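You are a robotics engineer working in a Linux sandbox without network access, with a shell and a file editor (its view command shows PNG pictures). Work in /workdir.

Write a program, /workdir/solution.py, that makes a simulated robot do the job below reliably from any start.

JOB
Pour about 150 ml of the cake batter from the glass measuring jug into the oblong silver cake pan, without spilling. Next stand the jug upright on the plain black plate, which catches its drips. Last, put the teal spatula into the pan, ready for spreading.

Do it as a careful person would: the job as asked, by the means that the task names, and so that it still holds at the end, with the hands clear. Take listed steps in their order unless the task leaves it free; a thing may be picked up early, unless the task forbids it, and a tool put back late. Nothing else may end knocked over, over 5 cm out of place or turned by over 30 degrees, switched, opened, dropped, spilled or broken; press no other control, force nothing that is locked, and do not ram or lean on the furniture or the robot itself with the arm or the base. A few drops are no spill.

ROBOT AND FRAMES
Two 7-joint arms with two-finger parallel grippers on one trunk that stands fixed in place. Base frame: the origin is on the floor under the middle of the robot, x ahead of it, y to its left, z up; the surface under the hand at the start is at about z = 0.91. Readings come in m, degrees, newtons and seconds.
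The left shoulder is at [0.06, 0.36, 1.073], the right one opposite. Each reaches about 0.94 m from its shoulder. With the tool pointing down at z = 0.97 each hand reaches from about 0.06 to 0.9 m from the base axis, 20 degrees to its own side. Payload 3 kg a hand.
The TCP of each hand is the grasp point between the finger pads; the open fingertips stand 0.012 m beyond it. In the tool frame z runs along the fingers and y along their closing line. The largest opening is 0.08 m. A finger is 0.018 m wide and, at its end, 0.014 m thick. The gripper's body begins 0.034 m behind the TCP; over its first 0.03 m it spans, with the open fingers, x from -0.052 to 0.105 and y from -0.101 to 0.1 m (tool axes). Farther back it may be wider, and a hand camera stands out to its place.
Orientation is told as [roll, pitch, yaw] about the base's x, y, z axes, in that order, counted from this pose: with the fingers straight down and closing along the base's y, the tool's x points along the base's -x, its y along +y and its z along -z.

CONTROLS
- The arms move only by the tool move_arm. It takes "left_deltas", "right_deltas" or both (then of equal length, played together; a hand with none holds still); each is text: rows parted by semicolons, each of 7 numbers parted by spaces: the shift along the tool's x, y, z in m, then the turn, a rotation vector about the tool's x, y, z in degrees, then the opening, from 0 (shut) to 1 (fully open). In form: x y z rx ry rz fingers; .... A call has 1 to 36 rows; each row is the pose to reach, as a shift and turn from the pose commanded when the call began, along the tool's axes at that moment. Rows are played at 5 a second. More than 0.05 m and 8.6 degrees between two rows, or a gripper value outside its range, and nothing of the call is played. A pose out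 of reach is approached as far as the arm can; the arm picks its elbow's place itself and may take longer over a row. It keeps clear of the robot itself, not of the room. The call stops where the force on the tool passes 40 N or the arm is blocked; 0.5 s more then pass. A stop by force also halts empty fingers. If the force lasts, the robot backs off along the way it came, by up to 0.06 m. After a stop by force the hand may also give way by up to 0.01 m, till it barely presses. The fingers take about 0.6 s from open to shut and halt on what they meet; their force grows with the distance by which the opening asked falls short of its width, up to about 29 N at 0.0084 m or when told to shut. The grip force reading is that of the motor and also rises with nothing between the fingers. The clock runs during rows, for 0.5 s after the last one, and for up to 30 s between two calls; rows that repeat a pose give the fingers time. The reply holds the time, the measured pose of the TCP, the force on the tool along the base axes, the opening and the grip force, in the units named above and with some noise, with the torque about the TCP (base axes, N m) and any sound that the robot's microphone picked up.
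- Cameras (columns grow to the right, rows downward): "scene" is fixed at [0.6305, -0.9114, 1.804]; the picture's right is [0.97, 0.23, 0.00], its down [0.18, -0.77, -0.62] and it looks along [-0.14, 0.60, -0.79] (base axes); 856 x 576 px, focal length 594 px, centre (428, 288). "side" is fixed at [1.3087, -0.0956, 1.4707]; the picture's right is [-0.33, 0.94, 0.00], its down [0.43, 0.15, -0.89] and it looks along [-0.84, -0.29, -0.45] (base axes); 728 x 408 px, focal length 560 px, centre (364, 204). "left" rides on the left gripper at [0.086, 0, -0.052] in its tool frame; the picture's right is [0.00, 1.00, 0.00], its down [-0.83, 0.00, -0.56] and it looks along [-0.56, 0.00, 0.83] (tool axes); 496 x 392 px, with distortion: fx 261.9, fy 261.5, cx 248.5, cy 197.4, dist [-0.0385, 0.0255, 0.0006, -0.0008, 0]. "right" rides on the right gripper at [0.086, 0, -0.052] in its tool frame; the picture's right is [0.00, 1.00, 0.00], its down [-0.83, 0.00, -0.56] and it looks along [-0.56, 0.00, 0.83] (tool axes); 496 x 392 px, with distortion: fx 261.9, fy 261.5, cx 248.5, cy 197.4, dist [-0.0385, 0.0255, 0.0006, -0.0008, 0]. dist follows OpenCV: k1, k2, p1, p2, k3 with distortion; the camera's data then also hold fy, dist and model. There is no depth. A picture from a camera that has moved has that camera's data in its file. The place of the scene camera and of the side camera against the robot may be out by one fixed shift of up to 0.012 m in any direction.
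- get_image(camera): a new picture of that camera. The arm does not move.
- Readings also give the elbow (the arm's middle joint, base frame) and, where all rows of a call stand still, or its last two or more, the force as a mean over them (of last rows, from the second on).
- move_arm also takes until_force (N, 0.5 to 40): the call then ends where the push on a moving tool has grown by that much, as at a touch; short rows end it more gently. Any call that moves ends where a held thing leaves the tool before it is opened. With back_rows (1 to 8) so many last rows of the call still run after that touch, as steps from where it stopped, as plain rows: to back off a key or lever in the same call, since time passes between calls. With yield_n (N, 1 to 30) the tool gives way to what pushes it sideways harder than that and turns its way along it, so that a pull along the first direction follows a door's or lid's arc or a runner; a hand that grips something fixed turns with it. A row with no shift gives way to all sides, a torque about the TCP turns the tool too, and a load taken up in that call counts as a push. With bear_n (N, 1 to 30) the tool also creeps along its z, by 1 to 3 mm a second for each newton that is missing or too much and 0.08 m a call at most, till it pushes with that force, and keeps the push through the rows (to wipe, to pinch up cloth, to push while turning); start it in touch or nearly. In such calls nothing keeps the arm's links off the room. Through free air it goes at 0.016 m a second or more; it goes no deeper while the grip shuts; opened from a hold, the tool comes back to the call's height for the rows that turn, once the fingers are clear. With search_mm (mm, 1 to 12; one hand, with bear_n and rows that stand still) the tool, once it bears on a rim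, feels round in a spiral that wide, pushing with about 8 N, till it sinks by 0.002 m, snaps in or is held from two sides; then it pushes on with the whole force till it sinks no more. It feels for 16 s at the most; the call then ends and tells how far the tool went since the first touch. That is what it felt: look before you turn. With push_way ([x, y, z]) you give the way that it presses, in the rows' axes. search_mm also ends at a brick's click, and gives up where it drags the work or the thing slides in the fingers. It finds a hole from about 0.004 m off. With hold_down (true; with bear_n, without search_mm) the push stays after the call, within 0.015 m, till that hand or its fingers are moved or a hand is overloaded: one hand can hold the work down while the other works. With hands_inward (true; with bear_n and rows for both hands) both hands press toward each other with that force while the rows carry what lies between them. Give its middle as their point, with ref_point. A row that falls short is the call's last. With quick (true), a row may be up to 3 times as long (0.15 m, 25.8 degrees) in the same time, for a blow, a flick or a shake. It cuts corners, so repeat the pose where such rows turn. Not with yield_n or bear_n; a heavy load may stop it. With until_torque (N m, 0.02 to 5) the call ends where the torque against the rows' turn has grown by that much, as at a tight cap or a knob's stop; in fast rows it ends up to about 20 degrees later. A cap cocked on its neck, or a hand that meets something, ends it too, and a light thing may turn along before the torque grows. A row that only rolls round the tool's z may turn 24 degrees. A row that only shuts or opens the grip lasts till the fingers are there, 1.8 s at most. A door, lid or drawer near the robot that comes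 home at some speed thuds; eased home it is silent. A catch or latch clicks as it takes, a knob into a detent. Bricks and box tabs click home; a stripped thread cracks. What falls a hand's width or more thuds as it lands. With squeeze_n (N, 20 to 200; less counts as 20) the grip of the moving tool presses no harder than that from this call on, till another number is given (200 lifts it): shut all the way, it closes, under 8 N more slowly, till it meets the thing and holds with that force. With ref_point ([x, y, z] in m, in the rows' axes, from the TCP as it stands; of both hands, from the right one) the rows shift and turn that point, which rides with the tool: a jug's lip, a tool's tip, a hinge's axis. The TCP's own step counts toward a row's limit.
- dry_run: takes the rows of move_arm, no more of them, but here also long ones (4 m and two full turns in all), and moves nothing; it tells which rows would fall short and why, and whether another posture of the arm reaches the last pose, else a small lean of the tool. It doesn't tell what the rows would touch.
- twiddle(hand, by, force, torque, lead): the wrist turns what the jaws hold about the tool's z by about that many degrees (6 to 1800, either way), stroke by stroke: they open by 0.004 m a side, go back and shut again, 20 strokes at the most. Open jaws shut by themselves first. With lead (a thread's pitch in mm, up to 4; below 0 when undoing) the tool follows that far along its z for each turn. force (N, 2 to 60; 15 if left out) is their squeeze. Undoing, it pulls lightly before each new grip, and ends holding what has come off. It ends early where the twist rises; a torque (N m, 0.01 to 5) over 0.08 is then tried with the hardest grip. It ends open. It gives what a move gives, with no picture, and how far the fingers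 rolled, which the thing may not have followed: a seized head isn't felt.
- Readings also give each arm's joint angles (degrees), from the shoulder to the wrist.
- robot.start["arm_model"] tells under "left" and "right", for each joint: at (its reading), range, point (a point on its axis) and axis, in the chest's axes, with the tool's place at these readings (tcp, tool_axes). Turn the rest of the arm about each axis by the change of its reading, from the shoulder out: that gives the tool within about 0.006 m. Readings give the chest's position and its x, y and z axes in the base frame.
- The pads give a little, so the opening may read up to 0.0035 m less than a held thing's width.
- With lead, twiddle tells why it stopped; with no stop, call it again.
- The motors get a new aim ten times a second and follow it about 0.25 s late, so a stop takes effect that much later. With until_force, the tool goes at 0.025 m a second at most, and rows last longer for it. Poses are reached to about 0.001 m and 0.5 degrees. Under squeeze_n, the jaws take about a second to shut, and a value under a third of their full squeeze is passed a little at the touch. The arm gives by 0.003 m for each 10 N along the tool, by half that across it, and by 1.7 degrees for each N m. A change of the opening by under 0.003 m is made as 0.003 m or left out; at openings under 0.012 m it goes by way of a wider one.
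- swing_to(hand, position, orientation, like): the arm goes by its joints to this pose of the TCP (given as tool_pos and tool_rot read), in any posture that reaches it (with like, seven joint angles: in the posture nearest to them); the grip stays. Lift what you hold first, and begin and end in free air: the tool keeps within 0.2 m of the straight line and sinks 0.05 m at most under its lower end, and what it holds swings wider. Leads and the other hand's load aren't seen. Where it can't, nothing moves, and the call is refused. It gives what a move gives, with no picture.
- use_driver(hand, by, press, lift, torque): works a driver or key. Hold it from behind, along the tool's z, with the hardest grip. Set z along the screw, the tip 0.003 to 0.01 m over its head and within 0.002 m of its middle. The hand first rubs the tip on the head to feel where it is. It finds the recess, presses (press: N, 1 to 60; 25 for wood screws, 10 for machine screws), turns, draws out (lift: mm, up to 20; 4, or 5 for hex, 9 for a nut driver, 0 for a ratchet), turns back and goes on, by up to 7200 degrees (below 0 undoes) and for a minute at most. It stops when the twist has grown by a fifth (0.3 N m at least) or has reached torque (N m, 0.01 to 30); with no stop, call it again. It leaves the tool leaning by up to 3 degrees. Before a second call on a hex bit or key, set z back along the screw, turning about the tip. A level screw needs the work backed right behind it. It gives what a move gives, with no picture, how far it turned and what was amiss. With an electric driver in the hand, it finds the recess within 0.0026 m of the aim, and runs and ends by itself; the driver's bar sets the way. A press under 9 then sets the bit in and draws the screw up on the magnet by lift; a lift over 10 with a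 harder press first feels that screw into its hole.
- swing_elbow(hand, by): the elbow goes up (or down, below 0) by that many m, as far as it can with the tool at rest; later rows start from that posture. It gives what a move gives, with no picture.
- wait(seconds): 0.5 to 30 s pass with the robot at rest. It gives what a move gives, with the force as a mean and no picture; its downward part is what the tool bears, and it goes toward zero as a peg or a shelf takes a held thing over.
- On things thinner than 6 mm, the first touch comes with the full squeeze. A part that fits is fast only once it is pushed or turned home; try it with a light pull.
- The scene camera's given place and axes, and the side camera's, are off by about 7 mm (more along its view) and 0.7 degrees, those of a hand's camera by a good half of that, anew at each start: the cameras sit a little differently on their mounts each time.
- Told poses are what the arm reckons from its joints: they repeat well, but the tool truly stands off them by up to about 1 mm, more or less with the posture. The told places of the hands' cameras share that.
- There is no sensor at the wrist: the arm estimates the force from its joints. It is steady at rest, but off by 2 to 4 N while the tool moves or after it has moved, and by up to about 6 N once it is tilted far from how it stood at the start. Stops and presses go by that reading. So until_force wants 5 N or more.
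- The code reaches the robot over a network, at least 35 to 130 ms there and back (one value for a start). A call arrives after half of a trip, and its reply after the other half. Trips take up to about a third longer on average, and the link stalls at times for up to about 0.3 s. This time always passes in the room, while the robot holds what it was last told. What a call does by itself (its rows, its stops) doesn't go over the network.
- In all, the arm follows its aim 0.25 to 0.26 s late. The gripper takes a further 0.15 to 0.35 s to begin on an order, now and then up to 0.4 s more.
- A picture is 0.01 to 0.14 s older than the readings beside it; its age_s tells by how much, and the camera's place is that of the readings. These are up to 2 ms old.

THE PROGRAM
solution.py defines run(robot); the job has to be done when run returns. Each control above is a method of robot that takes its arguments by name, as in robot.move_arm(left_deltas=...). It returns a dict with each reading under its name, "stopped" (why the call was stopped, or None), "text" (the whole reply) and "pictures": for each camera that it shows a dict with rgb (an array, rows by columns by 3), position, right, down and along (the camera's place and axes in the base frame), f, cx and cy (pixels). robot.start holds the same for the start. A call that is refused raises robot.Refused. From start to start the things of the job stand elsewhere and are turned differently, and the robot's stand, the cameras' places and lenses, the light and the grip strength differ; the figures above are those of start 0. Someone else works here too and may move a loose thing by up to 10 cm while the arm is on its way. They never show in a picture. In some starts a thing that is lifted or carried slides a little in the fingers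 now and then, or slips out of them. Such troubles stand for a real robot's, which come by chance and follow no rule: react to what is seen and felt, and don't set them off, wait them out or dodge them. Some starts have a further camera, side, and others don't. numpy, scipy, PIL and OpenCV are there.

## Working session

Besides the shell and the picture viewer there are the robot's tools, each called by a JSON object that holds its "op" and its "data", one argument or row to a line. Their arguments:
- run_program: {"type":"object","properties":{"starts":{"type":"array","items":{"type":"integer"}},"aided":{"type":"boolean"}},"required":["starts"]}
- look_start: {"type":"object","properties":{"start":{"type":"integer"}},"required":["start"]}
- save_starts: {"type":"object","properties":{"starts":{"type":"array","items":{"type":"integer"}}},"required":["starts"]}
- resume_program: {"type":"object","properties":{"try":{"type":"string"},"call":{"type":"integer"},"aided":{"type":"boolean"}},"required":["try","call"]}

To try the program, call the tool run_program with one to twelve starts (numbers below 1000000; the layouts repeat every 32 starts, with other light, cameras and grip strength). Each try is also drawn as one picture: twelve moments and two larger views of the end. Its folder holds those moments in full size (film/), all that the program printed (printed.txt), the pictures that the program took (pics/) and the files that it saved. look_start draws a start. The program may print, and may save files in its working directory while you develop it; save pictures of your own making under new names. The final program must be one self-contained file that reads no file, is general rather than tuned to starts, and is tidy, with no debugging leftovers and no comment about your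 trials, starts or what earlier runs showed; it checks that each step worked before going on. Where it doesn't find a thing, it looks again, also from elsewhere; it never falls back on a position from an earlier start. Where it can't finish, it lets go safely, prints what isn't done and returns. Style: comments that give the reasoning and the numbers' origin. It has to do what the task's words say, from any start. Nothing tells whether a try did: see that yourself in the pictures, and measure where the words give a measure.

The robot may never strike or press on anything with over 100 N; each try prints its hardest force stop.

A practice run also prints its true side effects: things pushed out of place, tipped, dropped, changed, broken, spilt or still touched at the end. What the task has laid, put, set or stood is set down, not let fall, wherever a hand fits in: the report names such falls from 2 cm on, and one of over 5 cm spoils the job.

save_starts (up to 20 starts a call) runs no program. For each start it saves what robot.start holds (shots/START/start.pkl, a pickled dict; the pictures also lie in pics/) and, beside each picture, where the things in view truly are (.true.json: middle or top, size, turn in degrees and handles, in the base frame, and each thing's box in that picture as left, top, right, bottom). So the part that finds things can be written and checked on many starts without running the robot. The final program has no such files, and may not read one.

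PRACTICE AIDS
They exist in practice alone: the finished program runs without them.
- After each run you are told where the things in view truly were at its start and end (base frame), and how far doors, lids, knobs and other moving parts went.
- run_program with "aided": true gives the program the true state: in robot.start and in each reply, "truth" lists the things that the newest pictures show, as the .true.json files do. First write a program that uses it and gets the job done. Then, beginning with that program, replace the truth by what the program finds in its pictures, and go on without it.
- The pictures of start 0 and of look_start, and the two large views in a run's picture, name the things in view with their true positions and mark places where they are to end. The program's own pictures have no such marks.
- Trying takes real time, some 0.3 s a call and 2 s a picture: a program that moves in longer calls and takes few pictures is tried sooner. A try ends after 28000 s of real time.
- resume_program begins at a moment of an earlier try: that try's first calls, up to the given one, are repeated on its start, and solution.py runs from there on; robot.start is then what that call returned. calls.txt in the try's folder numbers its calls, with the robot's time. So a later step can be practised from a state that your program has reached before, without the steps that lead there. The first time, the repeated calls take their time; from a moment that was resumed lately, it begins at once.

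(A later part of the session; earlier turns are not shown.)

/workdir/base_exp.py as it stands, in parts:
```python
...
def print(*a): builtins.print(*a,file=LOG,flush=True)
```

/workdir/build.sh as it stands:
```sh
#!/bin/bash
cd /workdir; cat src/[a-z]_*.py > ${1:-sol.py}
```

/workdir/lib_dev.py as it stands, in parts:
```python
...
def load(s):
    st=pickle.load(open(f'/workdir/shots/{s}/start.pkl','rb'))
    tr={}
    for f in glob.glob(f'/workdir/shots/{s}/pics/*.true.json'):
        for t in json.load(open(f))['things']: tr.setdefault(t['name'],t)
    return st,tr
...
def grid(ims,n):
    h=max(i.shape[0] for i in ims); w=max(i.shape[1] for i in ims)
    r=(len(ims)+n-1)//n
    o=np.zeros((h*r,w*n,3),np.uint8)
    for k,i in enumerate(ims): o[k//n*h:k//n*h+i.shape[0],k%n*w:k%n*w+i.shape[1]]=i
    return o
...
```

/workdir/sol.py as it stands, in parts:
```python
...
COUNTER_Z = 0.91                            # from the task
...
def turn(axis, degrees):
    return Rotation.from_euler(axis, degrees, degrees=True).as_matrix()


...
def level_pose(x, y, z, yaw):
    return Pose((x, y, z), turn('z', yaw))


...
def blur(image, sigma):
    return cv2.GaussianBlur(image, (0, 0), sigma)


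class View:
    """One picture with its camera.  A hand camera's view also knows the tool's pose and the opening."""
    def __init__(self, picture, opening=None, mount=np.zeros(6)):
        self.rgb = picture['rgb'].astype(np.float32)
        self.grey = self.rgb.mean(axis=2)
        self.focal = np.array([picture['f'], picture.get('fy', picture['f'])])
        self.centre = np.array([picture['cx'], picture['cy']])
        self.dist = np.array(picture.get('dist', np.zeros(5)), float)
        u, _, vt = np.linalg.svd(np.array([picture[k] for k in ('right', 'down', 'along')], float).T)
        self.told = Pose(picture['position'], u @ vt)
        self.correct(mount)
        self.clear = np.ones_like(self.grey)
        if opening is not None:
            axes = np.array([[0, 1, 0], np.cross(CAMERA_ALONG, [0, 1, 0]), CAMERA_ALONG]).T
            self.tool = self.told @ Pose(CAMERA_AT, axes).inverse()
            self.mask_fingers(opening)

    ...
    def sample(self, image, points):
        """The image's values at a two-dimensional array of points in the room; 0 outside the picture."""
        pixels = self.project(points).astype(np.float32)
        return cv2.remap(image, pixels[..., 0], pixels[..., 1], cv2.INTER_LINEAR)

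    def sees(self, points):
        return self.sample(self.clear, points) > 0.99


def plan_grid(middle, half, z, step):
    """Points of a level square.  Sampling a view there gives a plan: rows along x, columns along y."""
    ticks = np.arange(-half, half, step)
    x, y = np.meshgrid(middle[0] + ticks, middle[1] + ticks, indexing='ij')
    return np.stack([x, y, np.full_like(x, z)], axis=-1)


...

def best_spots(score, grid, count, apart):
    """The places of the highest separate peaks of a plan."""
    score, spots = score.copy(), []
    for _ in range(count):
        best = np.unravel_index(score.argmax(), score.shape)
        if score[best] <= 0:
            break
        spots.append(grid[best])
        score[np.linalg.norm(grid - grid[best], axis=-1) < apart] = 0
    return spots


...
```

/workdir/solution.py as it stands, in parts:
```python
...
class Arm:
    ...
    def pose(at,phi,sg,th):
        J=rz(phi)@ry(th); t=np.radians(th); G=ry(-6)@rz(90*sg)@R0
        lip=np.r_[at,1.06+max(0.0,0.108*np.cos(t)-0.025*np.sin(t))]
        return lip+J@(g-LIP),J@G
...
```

```bash
cd /workdir; python - <<'E'
s=open('src/b_view.py').read()
s=s.replace("""        self.grey = self.rgb.mean(axis=2)
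""","""        self.grey = self.rgb.mean(axis=2)
        # Red parts batter, steel and granite best from the black plate; its logarithm takes out the exposure.
        self.light = np.log(blur(self.rgb[..., 0], 0.7) + 15)
        self.edges = blur(np.tanh(np.hypot(*np.gradient(self.light)) / 0.08), 0.8)
""")
i=s.index('def best_spots')
s=s[:i]+'''class Shape:
    """A rectangle with round corners, or a circle, about the origin."""

    def __init__(self, half_x, half_y, corner):
        self.core, self.corner = np.array([half_x, half_y]) - corner, corner

    def distance(self, points):
        """From the outline; below 0 inside it."""
        q = np.abs(points[..., :2]) - self.core
        return np.linalg.norm(np.maximum(q, 0), axis=-1) + np.minimum(q.max(axis=-1), 0) - self.corner

    def outline(self, count):
        """Evenly spaced points on the outline, and their outward normals."""
        bearing = np.radians(np.arange(0.5, 361))
        normals = np.c_[np.cos(bearing), np.sin(bearing), 0 * bearing]
        points = self.corner * normals + np.sign(normals) * np.r_[self.core, 0]
        length = np.r_[0, np.cumsum(np.linalg.norm(np.diff(points, axis=0), axis=1))]
        wanted = np.arange(count) * length[-1] / count
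        return [np.array([np.interp(wanted, length, c) for c in part.T]).T for part in (points, normals)]


def circle(radius):
    return Shape(radius, radius, radius)


class Plan:
    """A view redrawn from straight above, true to scale for things at height z."""

    def __init__(self, view, middle, half, z, step):
        self.view, self.step = view, step
        self.grid = plan_grid(middle, half, z, step)
        self.seen = view.sees(self.grid).astype(np.float32)

    def mean(self, image, shape, inner, outer, yaw=0.0):
        """For the shape set down on each cell: the image's mean over the band from inner to outer beside
        its outline, and the share of that band that is in sight."""
        cells = int((np.linalg.norm(shape.core) + shape.corner + max(outer, 0)) / self.step) + 1
        points = plan_grid((0.5 * self.step,) * 2, (cells + 0.5) * self.step, 0, self.step)
        distance = shape.distance(points @ turn('z', yaw))
        band = np.clip(np.minimum(distance - inner, outer - distance) / self.step + 0.5, 0, 1).astype(np.float32)
        total, share = (cv2.filter2D(layer, -1, band / band.sum(), borderType=cv2.BORDER_CONSTANT)
                        for layer in (self.view.sample(image, self.grid) * self.seen, self.seen))
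        return total / np.maximum(share, 0.05), share

    def peaks(self, score, count=1, apart=0.06):
        """The highest separate peaks of a score for each cell: their values and places."""
        score, found = score.copy(), []
        for _ in range(count):
            best = np.unravel_index(score.argmax(), score.shape)
            found.append((float(score[best]), self.grid[best]))
            score[np.linalg.norm(self.grid - self.grid[best], axis=-1) < apart] = -np.inf
        return found
'''
open('src/b_view.py','w').write(s)
E
cat > src/d_things.py <<'E'
# ---------------------------------------------------------------- pan, plate and spatula

ANYWHERE = ((0.68, -0.25), 0.5)         # middle and half width of the square that the right hand can work in

# The pan's frame: origin in the middle of the rim, x along its length.
PAN_RIM = Shape(0.169, 0.119, 0.024)
PAN_RIM_Z = 0.981                       # it stands on the hob
PAN_DEPTH = 0.055

PLATE = circle(0.099)
PLATE_RIM_Z, PLATE_WELL_Z = 0.929, 0.919


def spot_pan(view, middle, half):
    """The pan is smooth inside a sharp rim.  Gives how well the best place fits that, and the pan's pose."""
    plan, best = Plan(view, middle, half, PAN_RIM_Z, 0.004), (-np.inf, None)
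    for yaw in np.arange(-90, 90, 4.0):
        rim, share = plan.mean(view.edges, PAN_RIM, -0.003, 0.003, yaw)
        wall = plan.mean(view.edges, PAN_RIM, -0.016, -0.007, yaw)[0]
        inside = plan.mean(view.edges, PAN_RIM, -1, -0.007, yaw)[0]
        score, place = plan.peaks((rim - wall - inside) * (share > 0.55))[0]
        if score > best[0]:
            best = score, level_pose(*place, yaw)
    return best


def spot_plate(view, middle, half):
    """The plate is a disc that is darker and smoother than the granite round it."""
    plan = Plan(view, middle, half, PLATE_RIM_Z, 0.002)
    rough_out, share = plan.mean(view.edges, PLATE, 0.0, 0.012)
    rough_in = plan.mean(view.edges, PLATE, -1, -0.004)[0]
    light_out = plan.mean(view.light, PLATE, 0.001, 0.010)[0]
    light_in = plan.mean(view.light, PLATE, -0.010, -0.001)[0]
    light_all = plan.mean(view.light, PLATE, -1, -0.001)[0]
    darker = np.maximum(light_out - np.maximum(light_in, light_all), 0)
    return plan.peaks(np.sqrt(darker * np.maximum(rough_out - rough_in, 0)) * (share > 0.35))[0]


def spot_batter(view, middle, half, count):
    """Places that may be the jug's: its batter is a pale, fairly smooth disc about 0.04 m over the counter."""
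    plan, disc = Plan(view, middle, half, COUNTER_Z + 0.04, 0.002), circle(0.0485)
    inside, share = plan.mean(view.light, disc, -0.012, -0.002)
    whole = plan.mean(view.light, disc, -1, -0.002)[0]
    outside = plan.mean(view.light, disc, 0.002, 0.012)[0]
    rough = plan.mean(view.edges, disc, -1, -0.004)[0]
    return plan.peaks((np.minimum(inside, whole) - outside) * np.maximum(0.7 - rough, 0) * (share > 0.7), count)
E
./build.sh; cat > f1.py <<'E'
import time,pickle,sys
from sol import *
from lib_dev import load
np.set_printoptions(precision=0,suppress=True,linewidth=200)
def views():
    for s in range(20):
        st,tr=load(s)
        for cam in ('right','left','scene'): yield s,cam,View(st['pictures'][cam],0.08 if cam!='scene' else None),tr
    for s in (0,2,5):
        tr=load(s)[1]
        for t,r,l in pickle.load(open(f'runs/010_start{s}/views.pkl','rb')):
            for cam in r['pictures']: yield s,t,View(r['pictures'][cam],0.08),tr
if __name__=='__main__':
  for s,cam,w,tr in views():
    if cam not in sys.argv[1:]: continue
    t0=time.time()
    a,P=spot_pan(w,*ANYWHERE); t1=time.time(); b,p=spot_plate(w,*ANYWHERE); J=spot_batter(w,*ANYWHERE,2)
    j=tr['glass measuring jug']; ax=j['centre']+turn('z',j['yaw'])@[0.0168,0,0]
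    print(s,cam,'pan %.2f'%a,(P.p-tr['oblong cake pan']['centre'])[:2]*1000,round(P.yaw),'| plate %.2f'%b,(p-tr['side plate']['centre'])[:2]*1000,'| jug',*['%.2f %s'%(c,(q-ax)[:2]*1000) for c,q in J],'%.1f %.1f'%(t1-t0,time.time()-t1))
E
python f1.py right survey pan plate survey2 watch left
```

```text
0 right pan 0.37 [1. 0.] 2 | plate 0.38 [ -8. 680.] | jug 0.20 [ 1. -1.] 0.19 [-33. 205.] 1.2 0.3
0 left pan 0.14 [ -7. -16.] 2 | plate 0.91 [200. 110.] | jug 0.14 [225. 631.] 0.14 [-57. 349.] 1.0 0.3
1 right pan 0.26 [ -5. -12.] 2 | plate 0.26 [-6. -5.] | jug 0.19 [ 1. -4.] 0.17 [-85. 316.] 1.0 0.3
1 left pan 0.26 [-5. -8.] 2 | plate 0.68 [ 28. 131.] | jug 0.18 [-95. 456.] 0.11 [-89. 350.] 1.1 0.3
2 right pan 0.03 [-115.  -44.] -90 | plate 0.18 [-451. -215.] | jug 0.21 [-1. -0.] 0.16 [-111.  246.] 1.0 0.3
2 left pan 0.17 [-7. -4.] 2 | plate 0.29 [-23. 107.] | jug 0.20 [-1.  2.] 0.16 [-119.  384.] 1.0 0.3
3 right pan 0.05 [ 483. -358.] 82 | plate 1.36 [-24. 286.] | jug 0.17 [-49. 287.] 0.16 [-303.  207.] 1.0 0.3
3 left pan 0.26 [ 3. -2.] 2 | plate 1.22 [ 68. 184.] | jug 0.15 [-57. 409.] 0.10 [-51. 315.] 0.9 0.3
4 right pan 0.25 [-23.  -8.] 2 | plate 0.26 [5. 1.] | jug 0.17 [-327.  288.] 0.16 [-59. 332.] 1.0 0.3
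4 left pan 0.29 [-3.  0.] 6 | plate 0.39 [ 3. 13.] | jug 0.13 [-61. 474.] 0.09 [ -1. 478.] 0.9 0.3
5 right pan 0.04 [ 483. -356.] -82 | plate 0.25 [-20. 251.] | jug 0.18 [-4. -8.] 0.17 [-30. 224.] 1.0 0.3
5 left pan 0.23 [-9.  0.] 2 | plate 0.57 [30. 39.] | jug 0.19 [-6.  4.] 0.16 [-38. 340.] 1.0 0.3
6 right pan 0.19 [ 513. -374.] 82 | plate 0.24 [-5. -6.] | jug 0.19 [-19.  -4.] 0.14 [-29. 232.] 0.9 0.3
6 left pan 0.12 [-7.  2.] 2 | plate 0.72 [127. 136.] | jug 0.16 [229. 650.] 0.14 [-53. 366.] 1.0 0.3
7 right pan 0.20 [ 479. -358.] -90 | plate 0.45 [132. 466.] | jug 0.22 [-18. 289.] 0.21 [-8. -3.] 1.0 0.3
7 left pan 0.25 [-9.  2.] 2 | plate 1.09 [110. 132.] | jug 0.16 [-26. 397.] 0.15 [-0.  1.] 1.0 0.3
8 right pan 0.28 [1. 0.] 2 | plate 0.27 [5. 7.] | jug 0.20 [4. 3.] 0.15 [-44. 249.] 1.0 0.3
8 left pan 0.31 [1. 4.] 2 | plate 1.14 [ 73. 113.] | jug 0.22 [-10.  29.] 0.18 [-62. 393.] 0.9 0.3
9 right pan 0.28 [-1. -8.] 2 | plate 0.26 [ -75. -183.] | jug 0.19 [-48. 191.] 0.19 [-6.  1.] 0.9 0.3
9 left pan 0.35 [-5. -4.] 2 | plate 1.23 [ 23. 183.] | jug 0.21 [-2. -5.] 0.20 [-64. 329.] 0.9 0.3
10 right pan 0.29 [-1. -6.] 2 | plate 1.09 [-60. 309.] | jug 0.19 [-1. -2.] 0.17 [-289.  182.] 1.0 0.3
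10 left pan 0.22 [-1.  2.] 2 | plate 1.60 [-14. 105.] | jug 0.20 [ 3. -2.] 0.16 [-29. 368.] 1.0 0.3
11 right pan 0.33 [1. 2.] 6 | plate 0.21 [ 11. 326.] | jug 0.21 [-3.  1.] 0.17 [ -7. 229.] 1.0 0.3
11 left pan 0.02 [ -7. -10.] 2 | plate 0.98 [123.  94.] | jug 0.21 [-9. 23.] 0.15 [-25. 377.] 1.0 0.3
12 right pan 0.23 [ 471. -356.] -90 | plate 0.29 [-23.   2.] | jug 0.20 [-11.  -5.] 0.17 [-323.  181.] 1.0 0.3
12 left pan 0.24 [-9. -8.] 2 | plate 0.35 [-55. 682.] | jug 0.18 [-53. 357.] 0.18 [-27.  19.] 1.0 0.3
13 right pan 0.23 [-3. -6.] 2 | plate 1.26 [ 64. 238.] | jug 0.21 [-29. 283.] 0.16 [ 3. -3.] 1.0 0.3
13 left pan 0.29 [ 1. -2.] 2 | plate 1.19 [104.  80.] | jug 0.17 [-35. 417.] 0.12 [-29. 311.] 1.0 0.3
14 right pan 0.43 [-1. -6.] 2 | plate 0.25 [ 9. -1.] | jug 0.20 [ 6. -3.] 0.19 [-64. 213.] 0.9 0.3
14 left pan 0.31 [ 3. -2.] 2 | plate 0.41 [ 83. 117.] | jug 0.14 [-82. 357.] 0.08 [ 0. 31.] 1.0 0.3
15 right pan 0.19 [ 463. -362.] -90 | plate 0.41 [ 66. 376.] | jug 0.19 [-34. 206.] 0.15 [-2. -6.] 0.9 0.3
15 left pan 0.26 [-1.  2.] 2 | plate 1.04 [56. 74.] | jug 0.20 [4. 2.] 0.15 [-40. 322.] 1.0 0.3
16 right pan 0.23 [1. 4.] 2 | plate 1.25 [102. 346.] | jug 0.22 [-17. 275.] 0.17 [-3. -3.] 1.0 0.3
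16 left pan 0.20 [-3.  0.] 2 | plate 0.73 [ 24. 130.] | jug 0.15 [-19.  25.] 0.14 [-29. 415.] 1.0 0.3
17 right pan 0.14 [-73. -14.] 2 | plate 0.90 [ 55. 234.] | jug 0.23 [-18. 189.] 0.19 [-6. -9.] 1.1 0.3
17 left pan 0.21 [-5.  2.] 2 | plate 1.13 [ 91. 120.] | jug 0.23 [-10.  25.] 0.17 [-32. 329.] 1.0 0.3
18 right pan 0.25 [ -3. -10.] 2 | plate 0.82 [  5. 272.] | jug 0.23 [-85. 264.] 0.17 [-1. -4.] 1.0 0.4
18 left pan 0.17 [-7.  6.] 2 | plate 1.19 [43. 64.] | jug 0.16 [-3. 14.] 0.16 [-93. 414.] 1.1 0.3
19 right pan 0.24 [ 7. -2.] 2 | plate 0.22 [19.  0.] | jug 0.19 [-61. 173.] 0.18 [15. -3.] 1.0 0.4
19 left pan 0.18 [-9.  6.] 2 | plate 0.69 [ 21. 116.] | jug 0.20 [1. 5.] 0.16 [-83. 315.] 1.0 0.3
0 survey pan 0.28 [1. 0.] 2 | plate 0.46 [2. 2.] | jug 0.26 [3. 3.] 0.18 [-29. 321.] 1.0 0.4
0 pan pan 0.37 [5. 4.] 2 | plate 0.39 [0. 2.] | jug 0.18 [-27. 325.] 0.17 [5. 5.] 1.1 0.3
0 plate pan 0.00 [-435. -568.] -90 | plate 0.46 [2. 2.] | jug 0.21 [11. -3.] 0.21 [ 85. 207.] 1.1 0.3
0 survey2 pan 0.20 [-51.  -4.] 2 | plate 0.42 [2. 2.] | jug 0.25 [-25. 213.] 0.21 [-5. -1.] 1.1 0.4
0 watch pan 0.17 [445. -84.] -90 | plate 0.31 [-2. -8.] | jug 0.22 [-5.  7.] 0.17 [-51. 347.] 1.1 0.4
2 survey pan 0.33 [13. -4.] 2 | plate 0.34 [ -73. -177.] | jug 0.22 [-3. -2.] 0.20 [-101.  238.] 1.0 0.4
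2 pan pan 0.31 [17. -4.] 2 | plate 0.33 [-5. -1.] | jug 0.22 [-1. -0.] 0.21 [-99. 238.] 1.1 0.4
2 plate pan 0.33 [17. -4.] 2 | plate 0.34 [-7. -1.] | jug 0.23 [-1. -2.] 0.22 [-101.  240.] 1.2 0.4
2 survey2 pan 0.13 [-15.  -4.] 6 | plate 0.35 [-309.  383.] | jug 0.18 [-1. -2.] 0.11 [ 11. 238.] 1.1 0.4
2 watch pan 0.10 [-3.  0.] 2 | plate 0.22 [-125.  -31.] | jug 0.18 [-31.  36.] 0.16 [-123.  380.] 1.2 0.4
5 survey pan 0.34 [23. -8.] 2 | plate 0.38 [-4. -7.] | jug 0.22 [-16. 216.] 0.19 [-6. -0.] 1.1 0.4
5 pan pan 0.30 [-1. -8.] 2 | plate 0.36 [-4. -7.] | jug 0.23 [-2. -0.] 0.20 [-16. 216.] 1.1 0.4
5 plate pan 0.31 [-1. -8.] 2 | plate 0.34 [-4. -7.] | jug 0.26 [-14. 222.] 0.15 [-18. 288.] 1.1 0.4
5 survey2 pan 0.44 [ -1. -12.] 2 | plate 0.53 [-76. 225.] | jug 0.23 [ -4. -10.] 0.23 [-30. 222.] 1.0 0.3
5 watch pan 0.18 [447. -92.] -90 | plate 0.27 [-92. -65.] | jug 0.18 [-8.  8.] 0.16 [-42. 364.] 1.1 0.3
```

```bash
cd /workdir; ls; ls src runs 2>/dev/null; cat build.sh; cat src/a_head.py src/b_view.py
```

```text
T.npy
base_exp.py
build.sh
cams3.pkl
f1.py
lib_dev.py
m1.py
m2.py
m3.py
m4.py
m5.py
pics
runs
sets.pkl
shots
sol.py
solution.py
src
start0
t1.py
t2.py
t3.py
t4.py
t5.py
t6.py
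t7.py
t8.py
t9.py
viz.py
runs:
002_start3
003_start14
004_start0
005_start0
006_start0
006_start1
006_start3
007_start1
007_start3
008_start1
008_start3
009_start1
010_start0
010_start2
010_start5
011_start2

src:
a_head.py
b_view.py
c_jug.py
d_things.py
#!/bin/bash
cd /workdir; cat src/[a-z]_*.py > ${1:-sol.py}
"""Pour 150 ml of batter into the cake pan, stand the jug on the black plate, lay the spatula in the pan.

The right hand does the work, and its camera the measuring.  Lengths are in m, angles in degrees
and volumes in ml.  The things' shapes were measured in pictures; their places are always looked up.
"""
import cv2
import numpy as np
from scipy.optimize import least_squares
from scipy.spatial.transform import Rotation

WANTED_ML = 150.0
COUNTER_Z = 0.91                            # from the task
UP = np.array([0.0, 0.0, 1.0])
TOOL_DOWN = np.diag([-1.0, 1.0, -1.0])      # the tool's axes at orientation [0, 0, 0]
CAMERA_AT = np.array([0.086, 0.0, -0.052])  # the hand camera's place and line of sight, in tool axes
CAMERA_ALONG = np.array([-0.562, 0.0, 0.827])


class Trouble(Exception):
    """A step can't be finished."""


# ---------------------------------------------------------------- geometry

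def turn(axis, degrees):
    return Rotation.from_euler(axis, degrees, degrees=True).as_matrix()


def heading(vector):
    return np.degrees(np.arctan2(vector[1], vector[0]))


def wrap(angle, middle=0.0):
    return (angle - middle + 180) % 360 - 180 + middle


class Pose:
    """A place p and axes R.  Poses chain with @ and carry points when called."""

    def __init__(self, p=(0, 0, 0), R=np.eye(3)):
        self.p, self.R = np.array(p, float), np.array(R, float)

    def __matmul__(self, other):
        return Pose(self(other.p), self.R @ other.R)

    def __call__(self, points):
        return np.asarray(points, float) @ self.R.T + self.p

    def inverse(self):
        return Pose(-self.R.T @ self.p, self.R.T)

    def shifted(self, by):
        return Pose(self.p + by, self.R)

    def nudged(self, step):
        """Shifted by step[:3] and turned by the rotation vector step[3:] (radians), in its own axes."""
        return self @ Pose(step[:3], Rotation.from_rotvec(step[3:6]).as_matrix())

    @property
    def yaw(self):
        return heading(self.R[:, 0])

    @property
    def tilt(self):
        return np.degrees(np.arccos(min(1.0, self.R[2, 2])))


def level_pose(x, y, z, yaw):
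    return Pose((x, y, z), turn('z', yaw))


def angle_between(a, b):
    return np.degrees(Rotation.from_matrix(a.R.T @ b.R).magnitude())


# ---------------------------------------------------------------- pictures

def blur(image, sigma):
    return cv2.GaussianBlur(image, (0, 0), sigma)


class View:
    """One picture with its camera.  A hand camera's view also knows the tool's pose and the opening."""

    def __init__(self, picture, opening=None, mount=np.zeros(6)):
        self.rgb = picture['rgb'].astype(np.float32)
        self.grey = self.rgb.mean(axis=2)
        # Red parts batter, steel and granite best from the black plate; its logarithm takes out the exposure.
        self.light = np.log(blur(self.rgb[..., 0], 0.7) + 15)
        self.edges = blur(np.tanh(np.hypot(*np.gradient(self.light)) / 0.08), 0.8)
        self.focal = np.array([picture['f'], picture.get('fy', picture['f'])])
        self.centre = np.array([picture['cx'], picture['cy']])
        self.dist = np.array(picture.get('dist', np.zeros(5)), float)
        u, _, vt = np.linalg.svd(np.array([picture[k] for k in ('right', 'down', 'along')], float).T)
        self.told = Pose(picture['position'], u @ vt)
        self.correct(mount)
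        self.clear = np.ones_like(self.grey)
        if opening is not None:
            axes = np.array([[0, 1, 0], np.cross(CAMERA_ALONG, [0, 1, 0]), CAMERA_ALONG]).T
            self.tool = self.told @ Pose(CAMERA_AT, axes).inverse()
            self.mask_fingers(opening)

    def correct(self, mount):
        self.pose = self.told.nudged(mount)

    def mask_fingers(self, opening):
        """Pad and shank as boxes (x, y from the pad's face, z), 3 mm larger than they are."""
        for side in (-1, 1):
            for half, outer, top, tip in ((0.012, 0.018, -0.010, 0.016), (0.014, 0.031, -0.040, -0.004)):
                corners = [(x, side * (opening / 2 + y), z)
                           for x in (-half, half) for y in (-0.004, outer) for z in (top, tip)]
                hull = cv2.convexHull(self.project(self.tool(corners)).astype(np.int32))
                cv2.fillConvexPoly(self.clear, hull, 0)

    def project(self, points):
        q = (points - self.pose.p) @ self.pose.R
        depth = np.maximum(q[..., 2], 0.01)
        x, y = np.clip(q[..., 0] / depth, -2, 2), np.clip(q[..., 1] / depth, -2, 2)
        k1, k2, p1, p2, k3 = self.dist
        r2 = x * x + y * y
        radial = 1 + r2 * (k1 + r2 * (k2 + r2 * k3))
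        bent = np.stack([x * radial + 2 * p1 * x * y + p2 * (r2 + 2 * x * x),
                         y * radial + 2 * p2 * x * y + p1 * (r2 + 2 * y * y)], axis=-1)
        return bent * self.focal + self.centre

    def on_plane(self, pixels, z):
        """Where the pixels' rays meet the level plane at height z."""
        flat = ((pixels - self.centre) / self.focal).reshape(-1, 1, 2)
        flat = cv2.undistortPoints(flat, np.eye(3), self.dist).reshape(-1, 2)
        rays = np.c_[flat, np.ones(len(flat))] @ self.pose.R.T
        return self.pose.p + rays * ((z - self.pose.p[2]) / rays[:, 2:])

    def sample(self, image, points):
        """The image's values at a two-dimensional array of points in the room; 0 outside the picture."""
        pixels = self.project(points).astype(np.float32)
        return cv2.remap(image, pixels[..., 0], pixels[..., 1], cv2.INTER_LINEAR)

    def sees(self, points):
        return self.sample(self.clear, points) > 0.99


def plan_grid(middle, half, z, step):
    """Points of a level square.  Sampling a view there gives a plan: rows along x, columns along y."""
    ticks = np.arange(-half, half, step)
    x, y = np.meshgrid(middle[0] + ticks, middle[1] + ticks, indexing='ij')
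    return np.stack([x, y, np.full_like(x, z)], axis=-1)


def calibrate_mount(views, middle):
    """The hand camera's offset on its mount, and the median misfit.

    The camera sits several mm off its told place, too much for a finger that goes into a jug.  The
    offset is the one with which the granite's specks fall on the same spots in all views.
    """
    grid = plan_grid(middle, 0.2, COUNTER_Z, 0.001)
    sift, found = cv2.SIFT_create(1200), []
    for view in views:
        plan = np.clip(view.sample(view.grey, grid) * 1.5, 0, 255).astype(np.uint8)
        seen = cv2.erode(view.sees(grid).astype(np.uint8), np.ones((9, 9), np.uint8))
        keys, words = sift.detectAndCompute(plan, seen)
        if len(keys) > 20:
            spots = grid[0, 0] + 0.001 * np.array([(key.pt[1], key.pt[0], 0) for key in keys])
            found.append((view, spots, words, view.project(spots)))
    pairs = []
    for i, (a, spots_a, words_a, pixels_a) in enumerate(found):
        for b, spots_b, words_b, pixels_b in found[:i]:
            same = np.array([(m.queryIdx, m.trainIdx) for m, n in cv2.BFMatcher().knnMatch(words_a, words_b, k=2)
                             if m.distance < 0.7 * n.distance
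                             and np.linalg.norm(spots_a[m.queryIdx] - spots_b[m.trainIdx]) < 0.025])
            if len(same) > 10:
                pairs.append((a, pixels_a[same[:, 0]], b, pixels_b[same[:, 1]]))
    if len(pairs) < 3:
        return None, np.inf

    def misfit(mount):
        for view in views:
            view.correct(mount)
        gaps = [(a.on_plane(pa, COUNTER_Z) - b.on_plane(pb, COUNTER_Z))[:, :2].ravel() for a, pa, b, pb in pairs]
        return np.concatenate(gaps + [0.1 * mount])

    fit = least_squares(misfit, np.zeros(6), loss='cauchy', f_scale=0.0005, x_scale=0.001)
    return fit.x, np.median(np.abs(misfit(fit.x)))


def peak(values):
    """Index of each row's largest value, between samples by a parabola, and that value."""
    rows, k = np.arange(len(values)), np.clip(values.argmax(axis=1), 1, values.shape[1] - 2)
    before, top, after = values[rows, k - 1], values[rows, k], values[rows, k + 1]
    return k + np.clip((after - before) / np.maximum(2 * (2 * top - before - after), 1e-9), -1, 1), top


class Shape:
    """A rectangle with round corners, or a circle, about the origin."""

    def __init__(self, half_x, half_y, corner):
        self.core, self.corner = np.array([half_x, half_y]) - corner, corner

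    def distance(self, points):
        """From the outline; below 0 inside it."""
        q = np.abs(points[..., :2]) - self.core
        return np.linalg.norm(np.maximum(q, 0), axis=-1) + np.minimum(q.max(axis=-1), 0) - self.corner

    def outline(self, count):
        """Evenly spaced points on the outline, and their outward normals."""
        bearing = np.radians(np.arange(0.5, 361))
        normals = np.c_[np.cos(bearing), np.sin(bearing), 0 * bearing]
        points = self.corner * normals + np.sign(normals) * np.r_[self.core, 0]
        length = np.r_[0, np.cumsum(np.linalg.norm(np.diff(points, axis=0), axis=1))]
        wanted = np.arange(count) * length[-1] / count
        return [np.array([np.interp(wanted, length, c) for c in part.T]).T for part in (points, normals)]


def circle(radius):
    return Shape(radius, radius, radius)


class Plan:
    """A view redrawn from straight above, true to scale for things at height z."""

    def __init__(self, view, middle, half, z, step):
        self.view, self.step = view, step
        self.grid = plan_grid(middle, half, z, step)
        self.seen = view.sees(self.grid).astype(np.float32)

    def mean(self, image, shape, inner, outer, yaw=0.0):
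        """For the shape set down on each cell: the image's mean over the band from inner to outer beside
        its outline, and the share of that band that is in sight."""
        cells = int((np.linalg.norm(shape.core) + shape.corner + max(outer, 0)) / self.step) + 1
        points = plan_grid((0.5 * self.step,) * 2, (cells + 0.5) * self.step, 0, self.step)
        distance = shape.distance(points @ turn('z', yaw))
        band = np.clip(np.minimum(distance - inner, outer - distance) / self.step + 0.5, 0, 1).astype(np.float32)
        total, share = (cv2.filter2D(layer, -1, band / band.sum(), borderType=cv2.BORDER_CONSTANT)
                        for layer in (self.view.sample(image, self.grid) * self.seen, self.seen))
        return total / np.maximum(share, 0.05), share

    def peaks(self, score, count=1, apart=0.06):
        """The highest separate peaks of a score for each cell: their values and places."""
        score, found = score.copy(), []
        for _ in range(count):
            best = np.unravel_index(score.argmax(), score.shape)
            found.append((float(score[best]), self.grid[best]))
            score[np.linalg.norm(self.grid - self.grid[best], axis=-1) < apart] = -np.inf
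        return found
```

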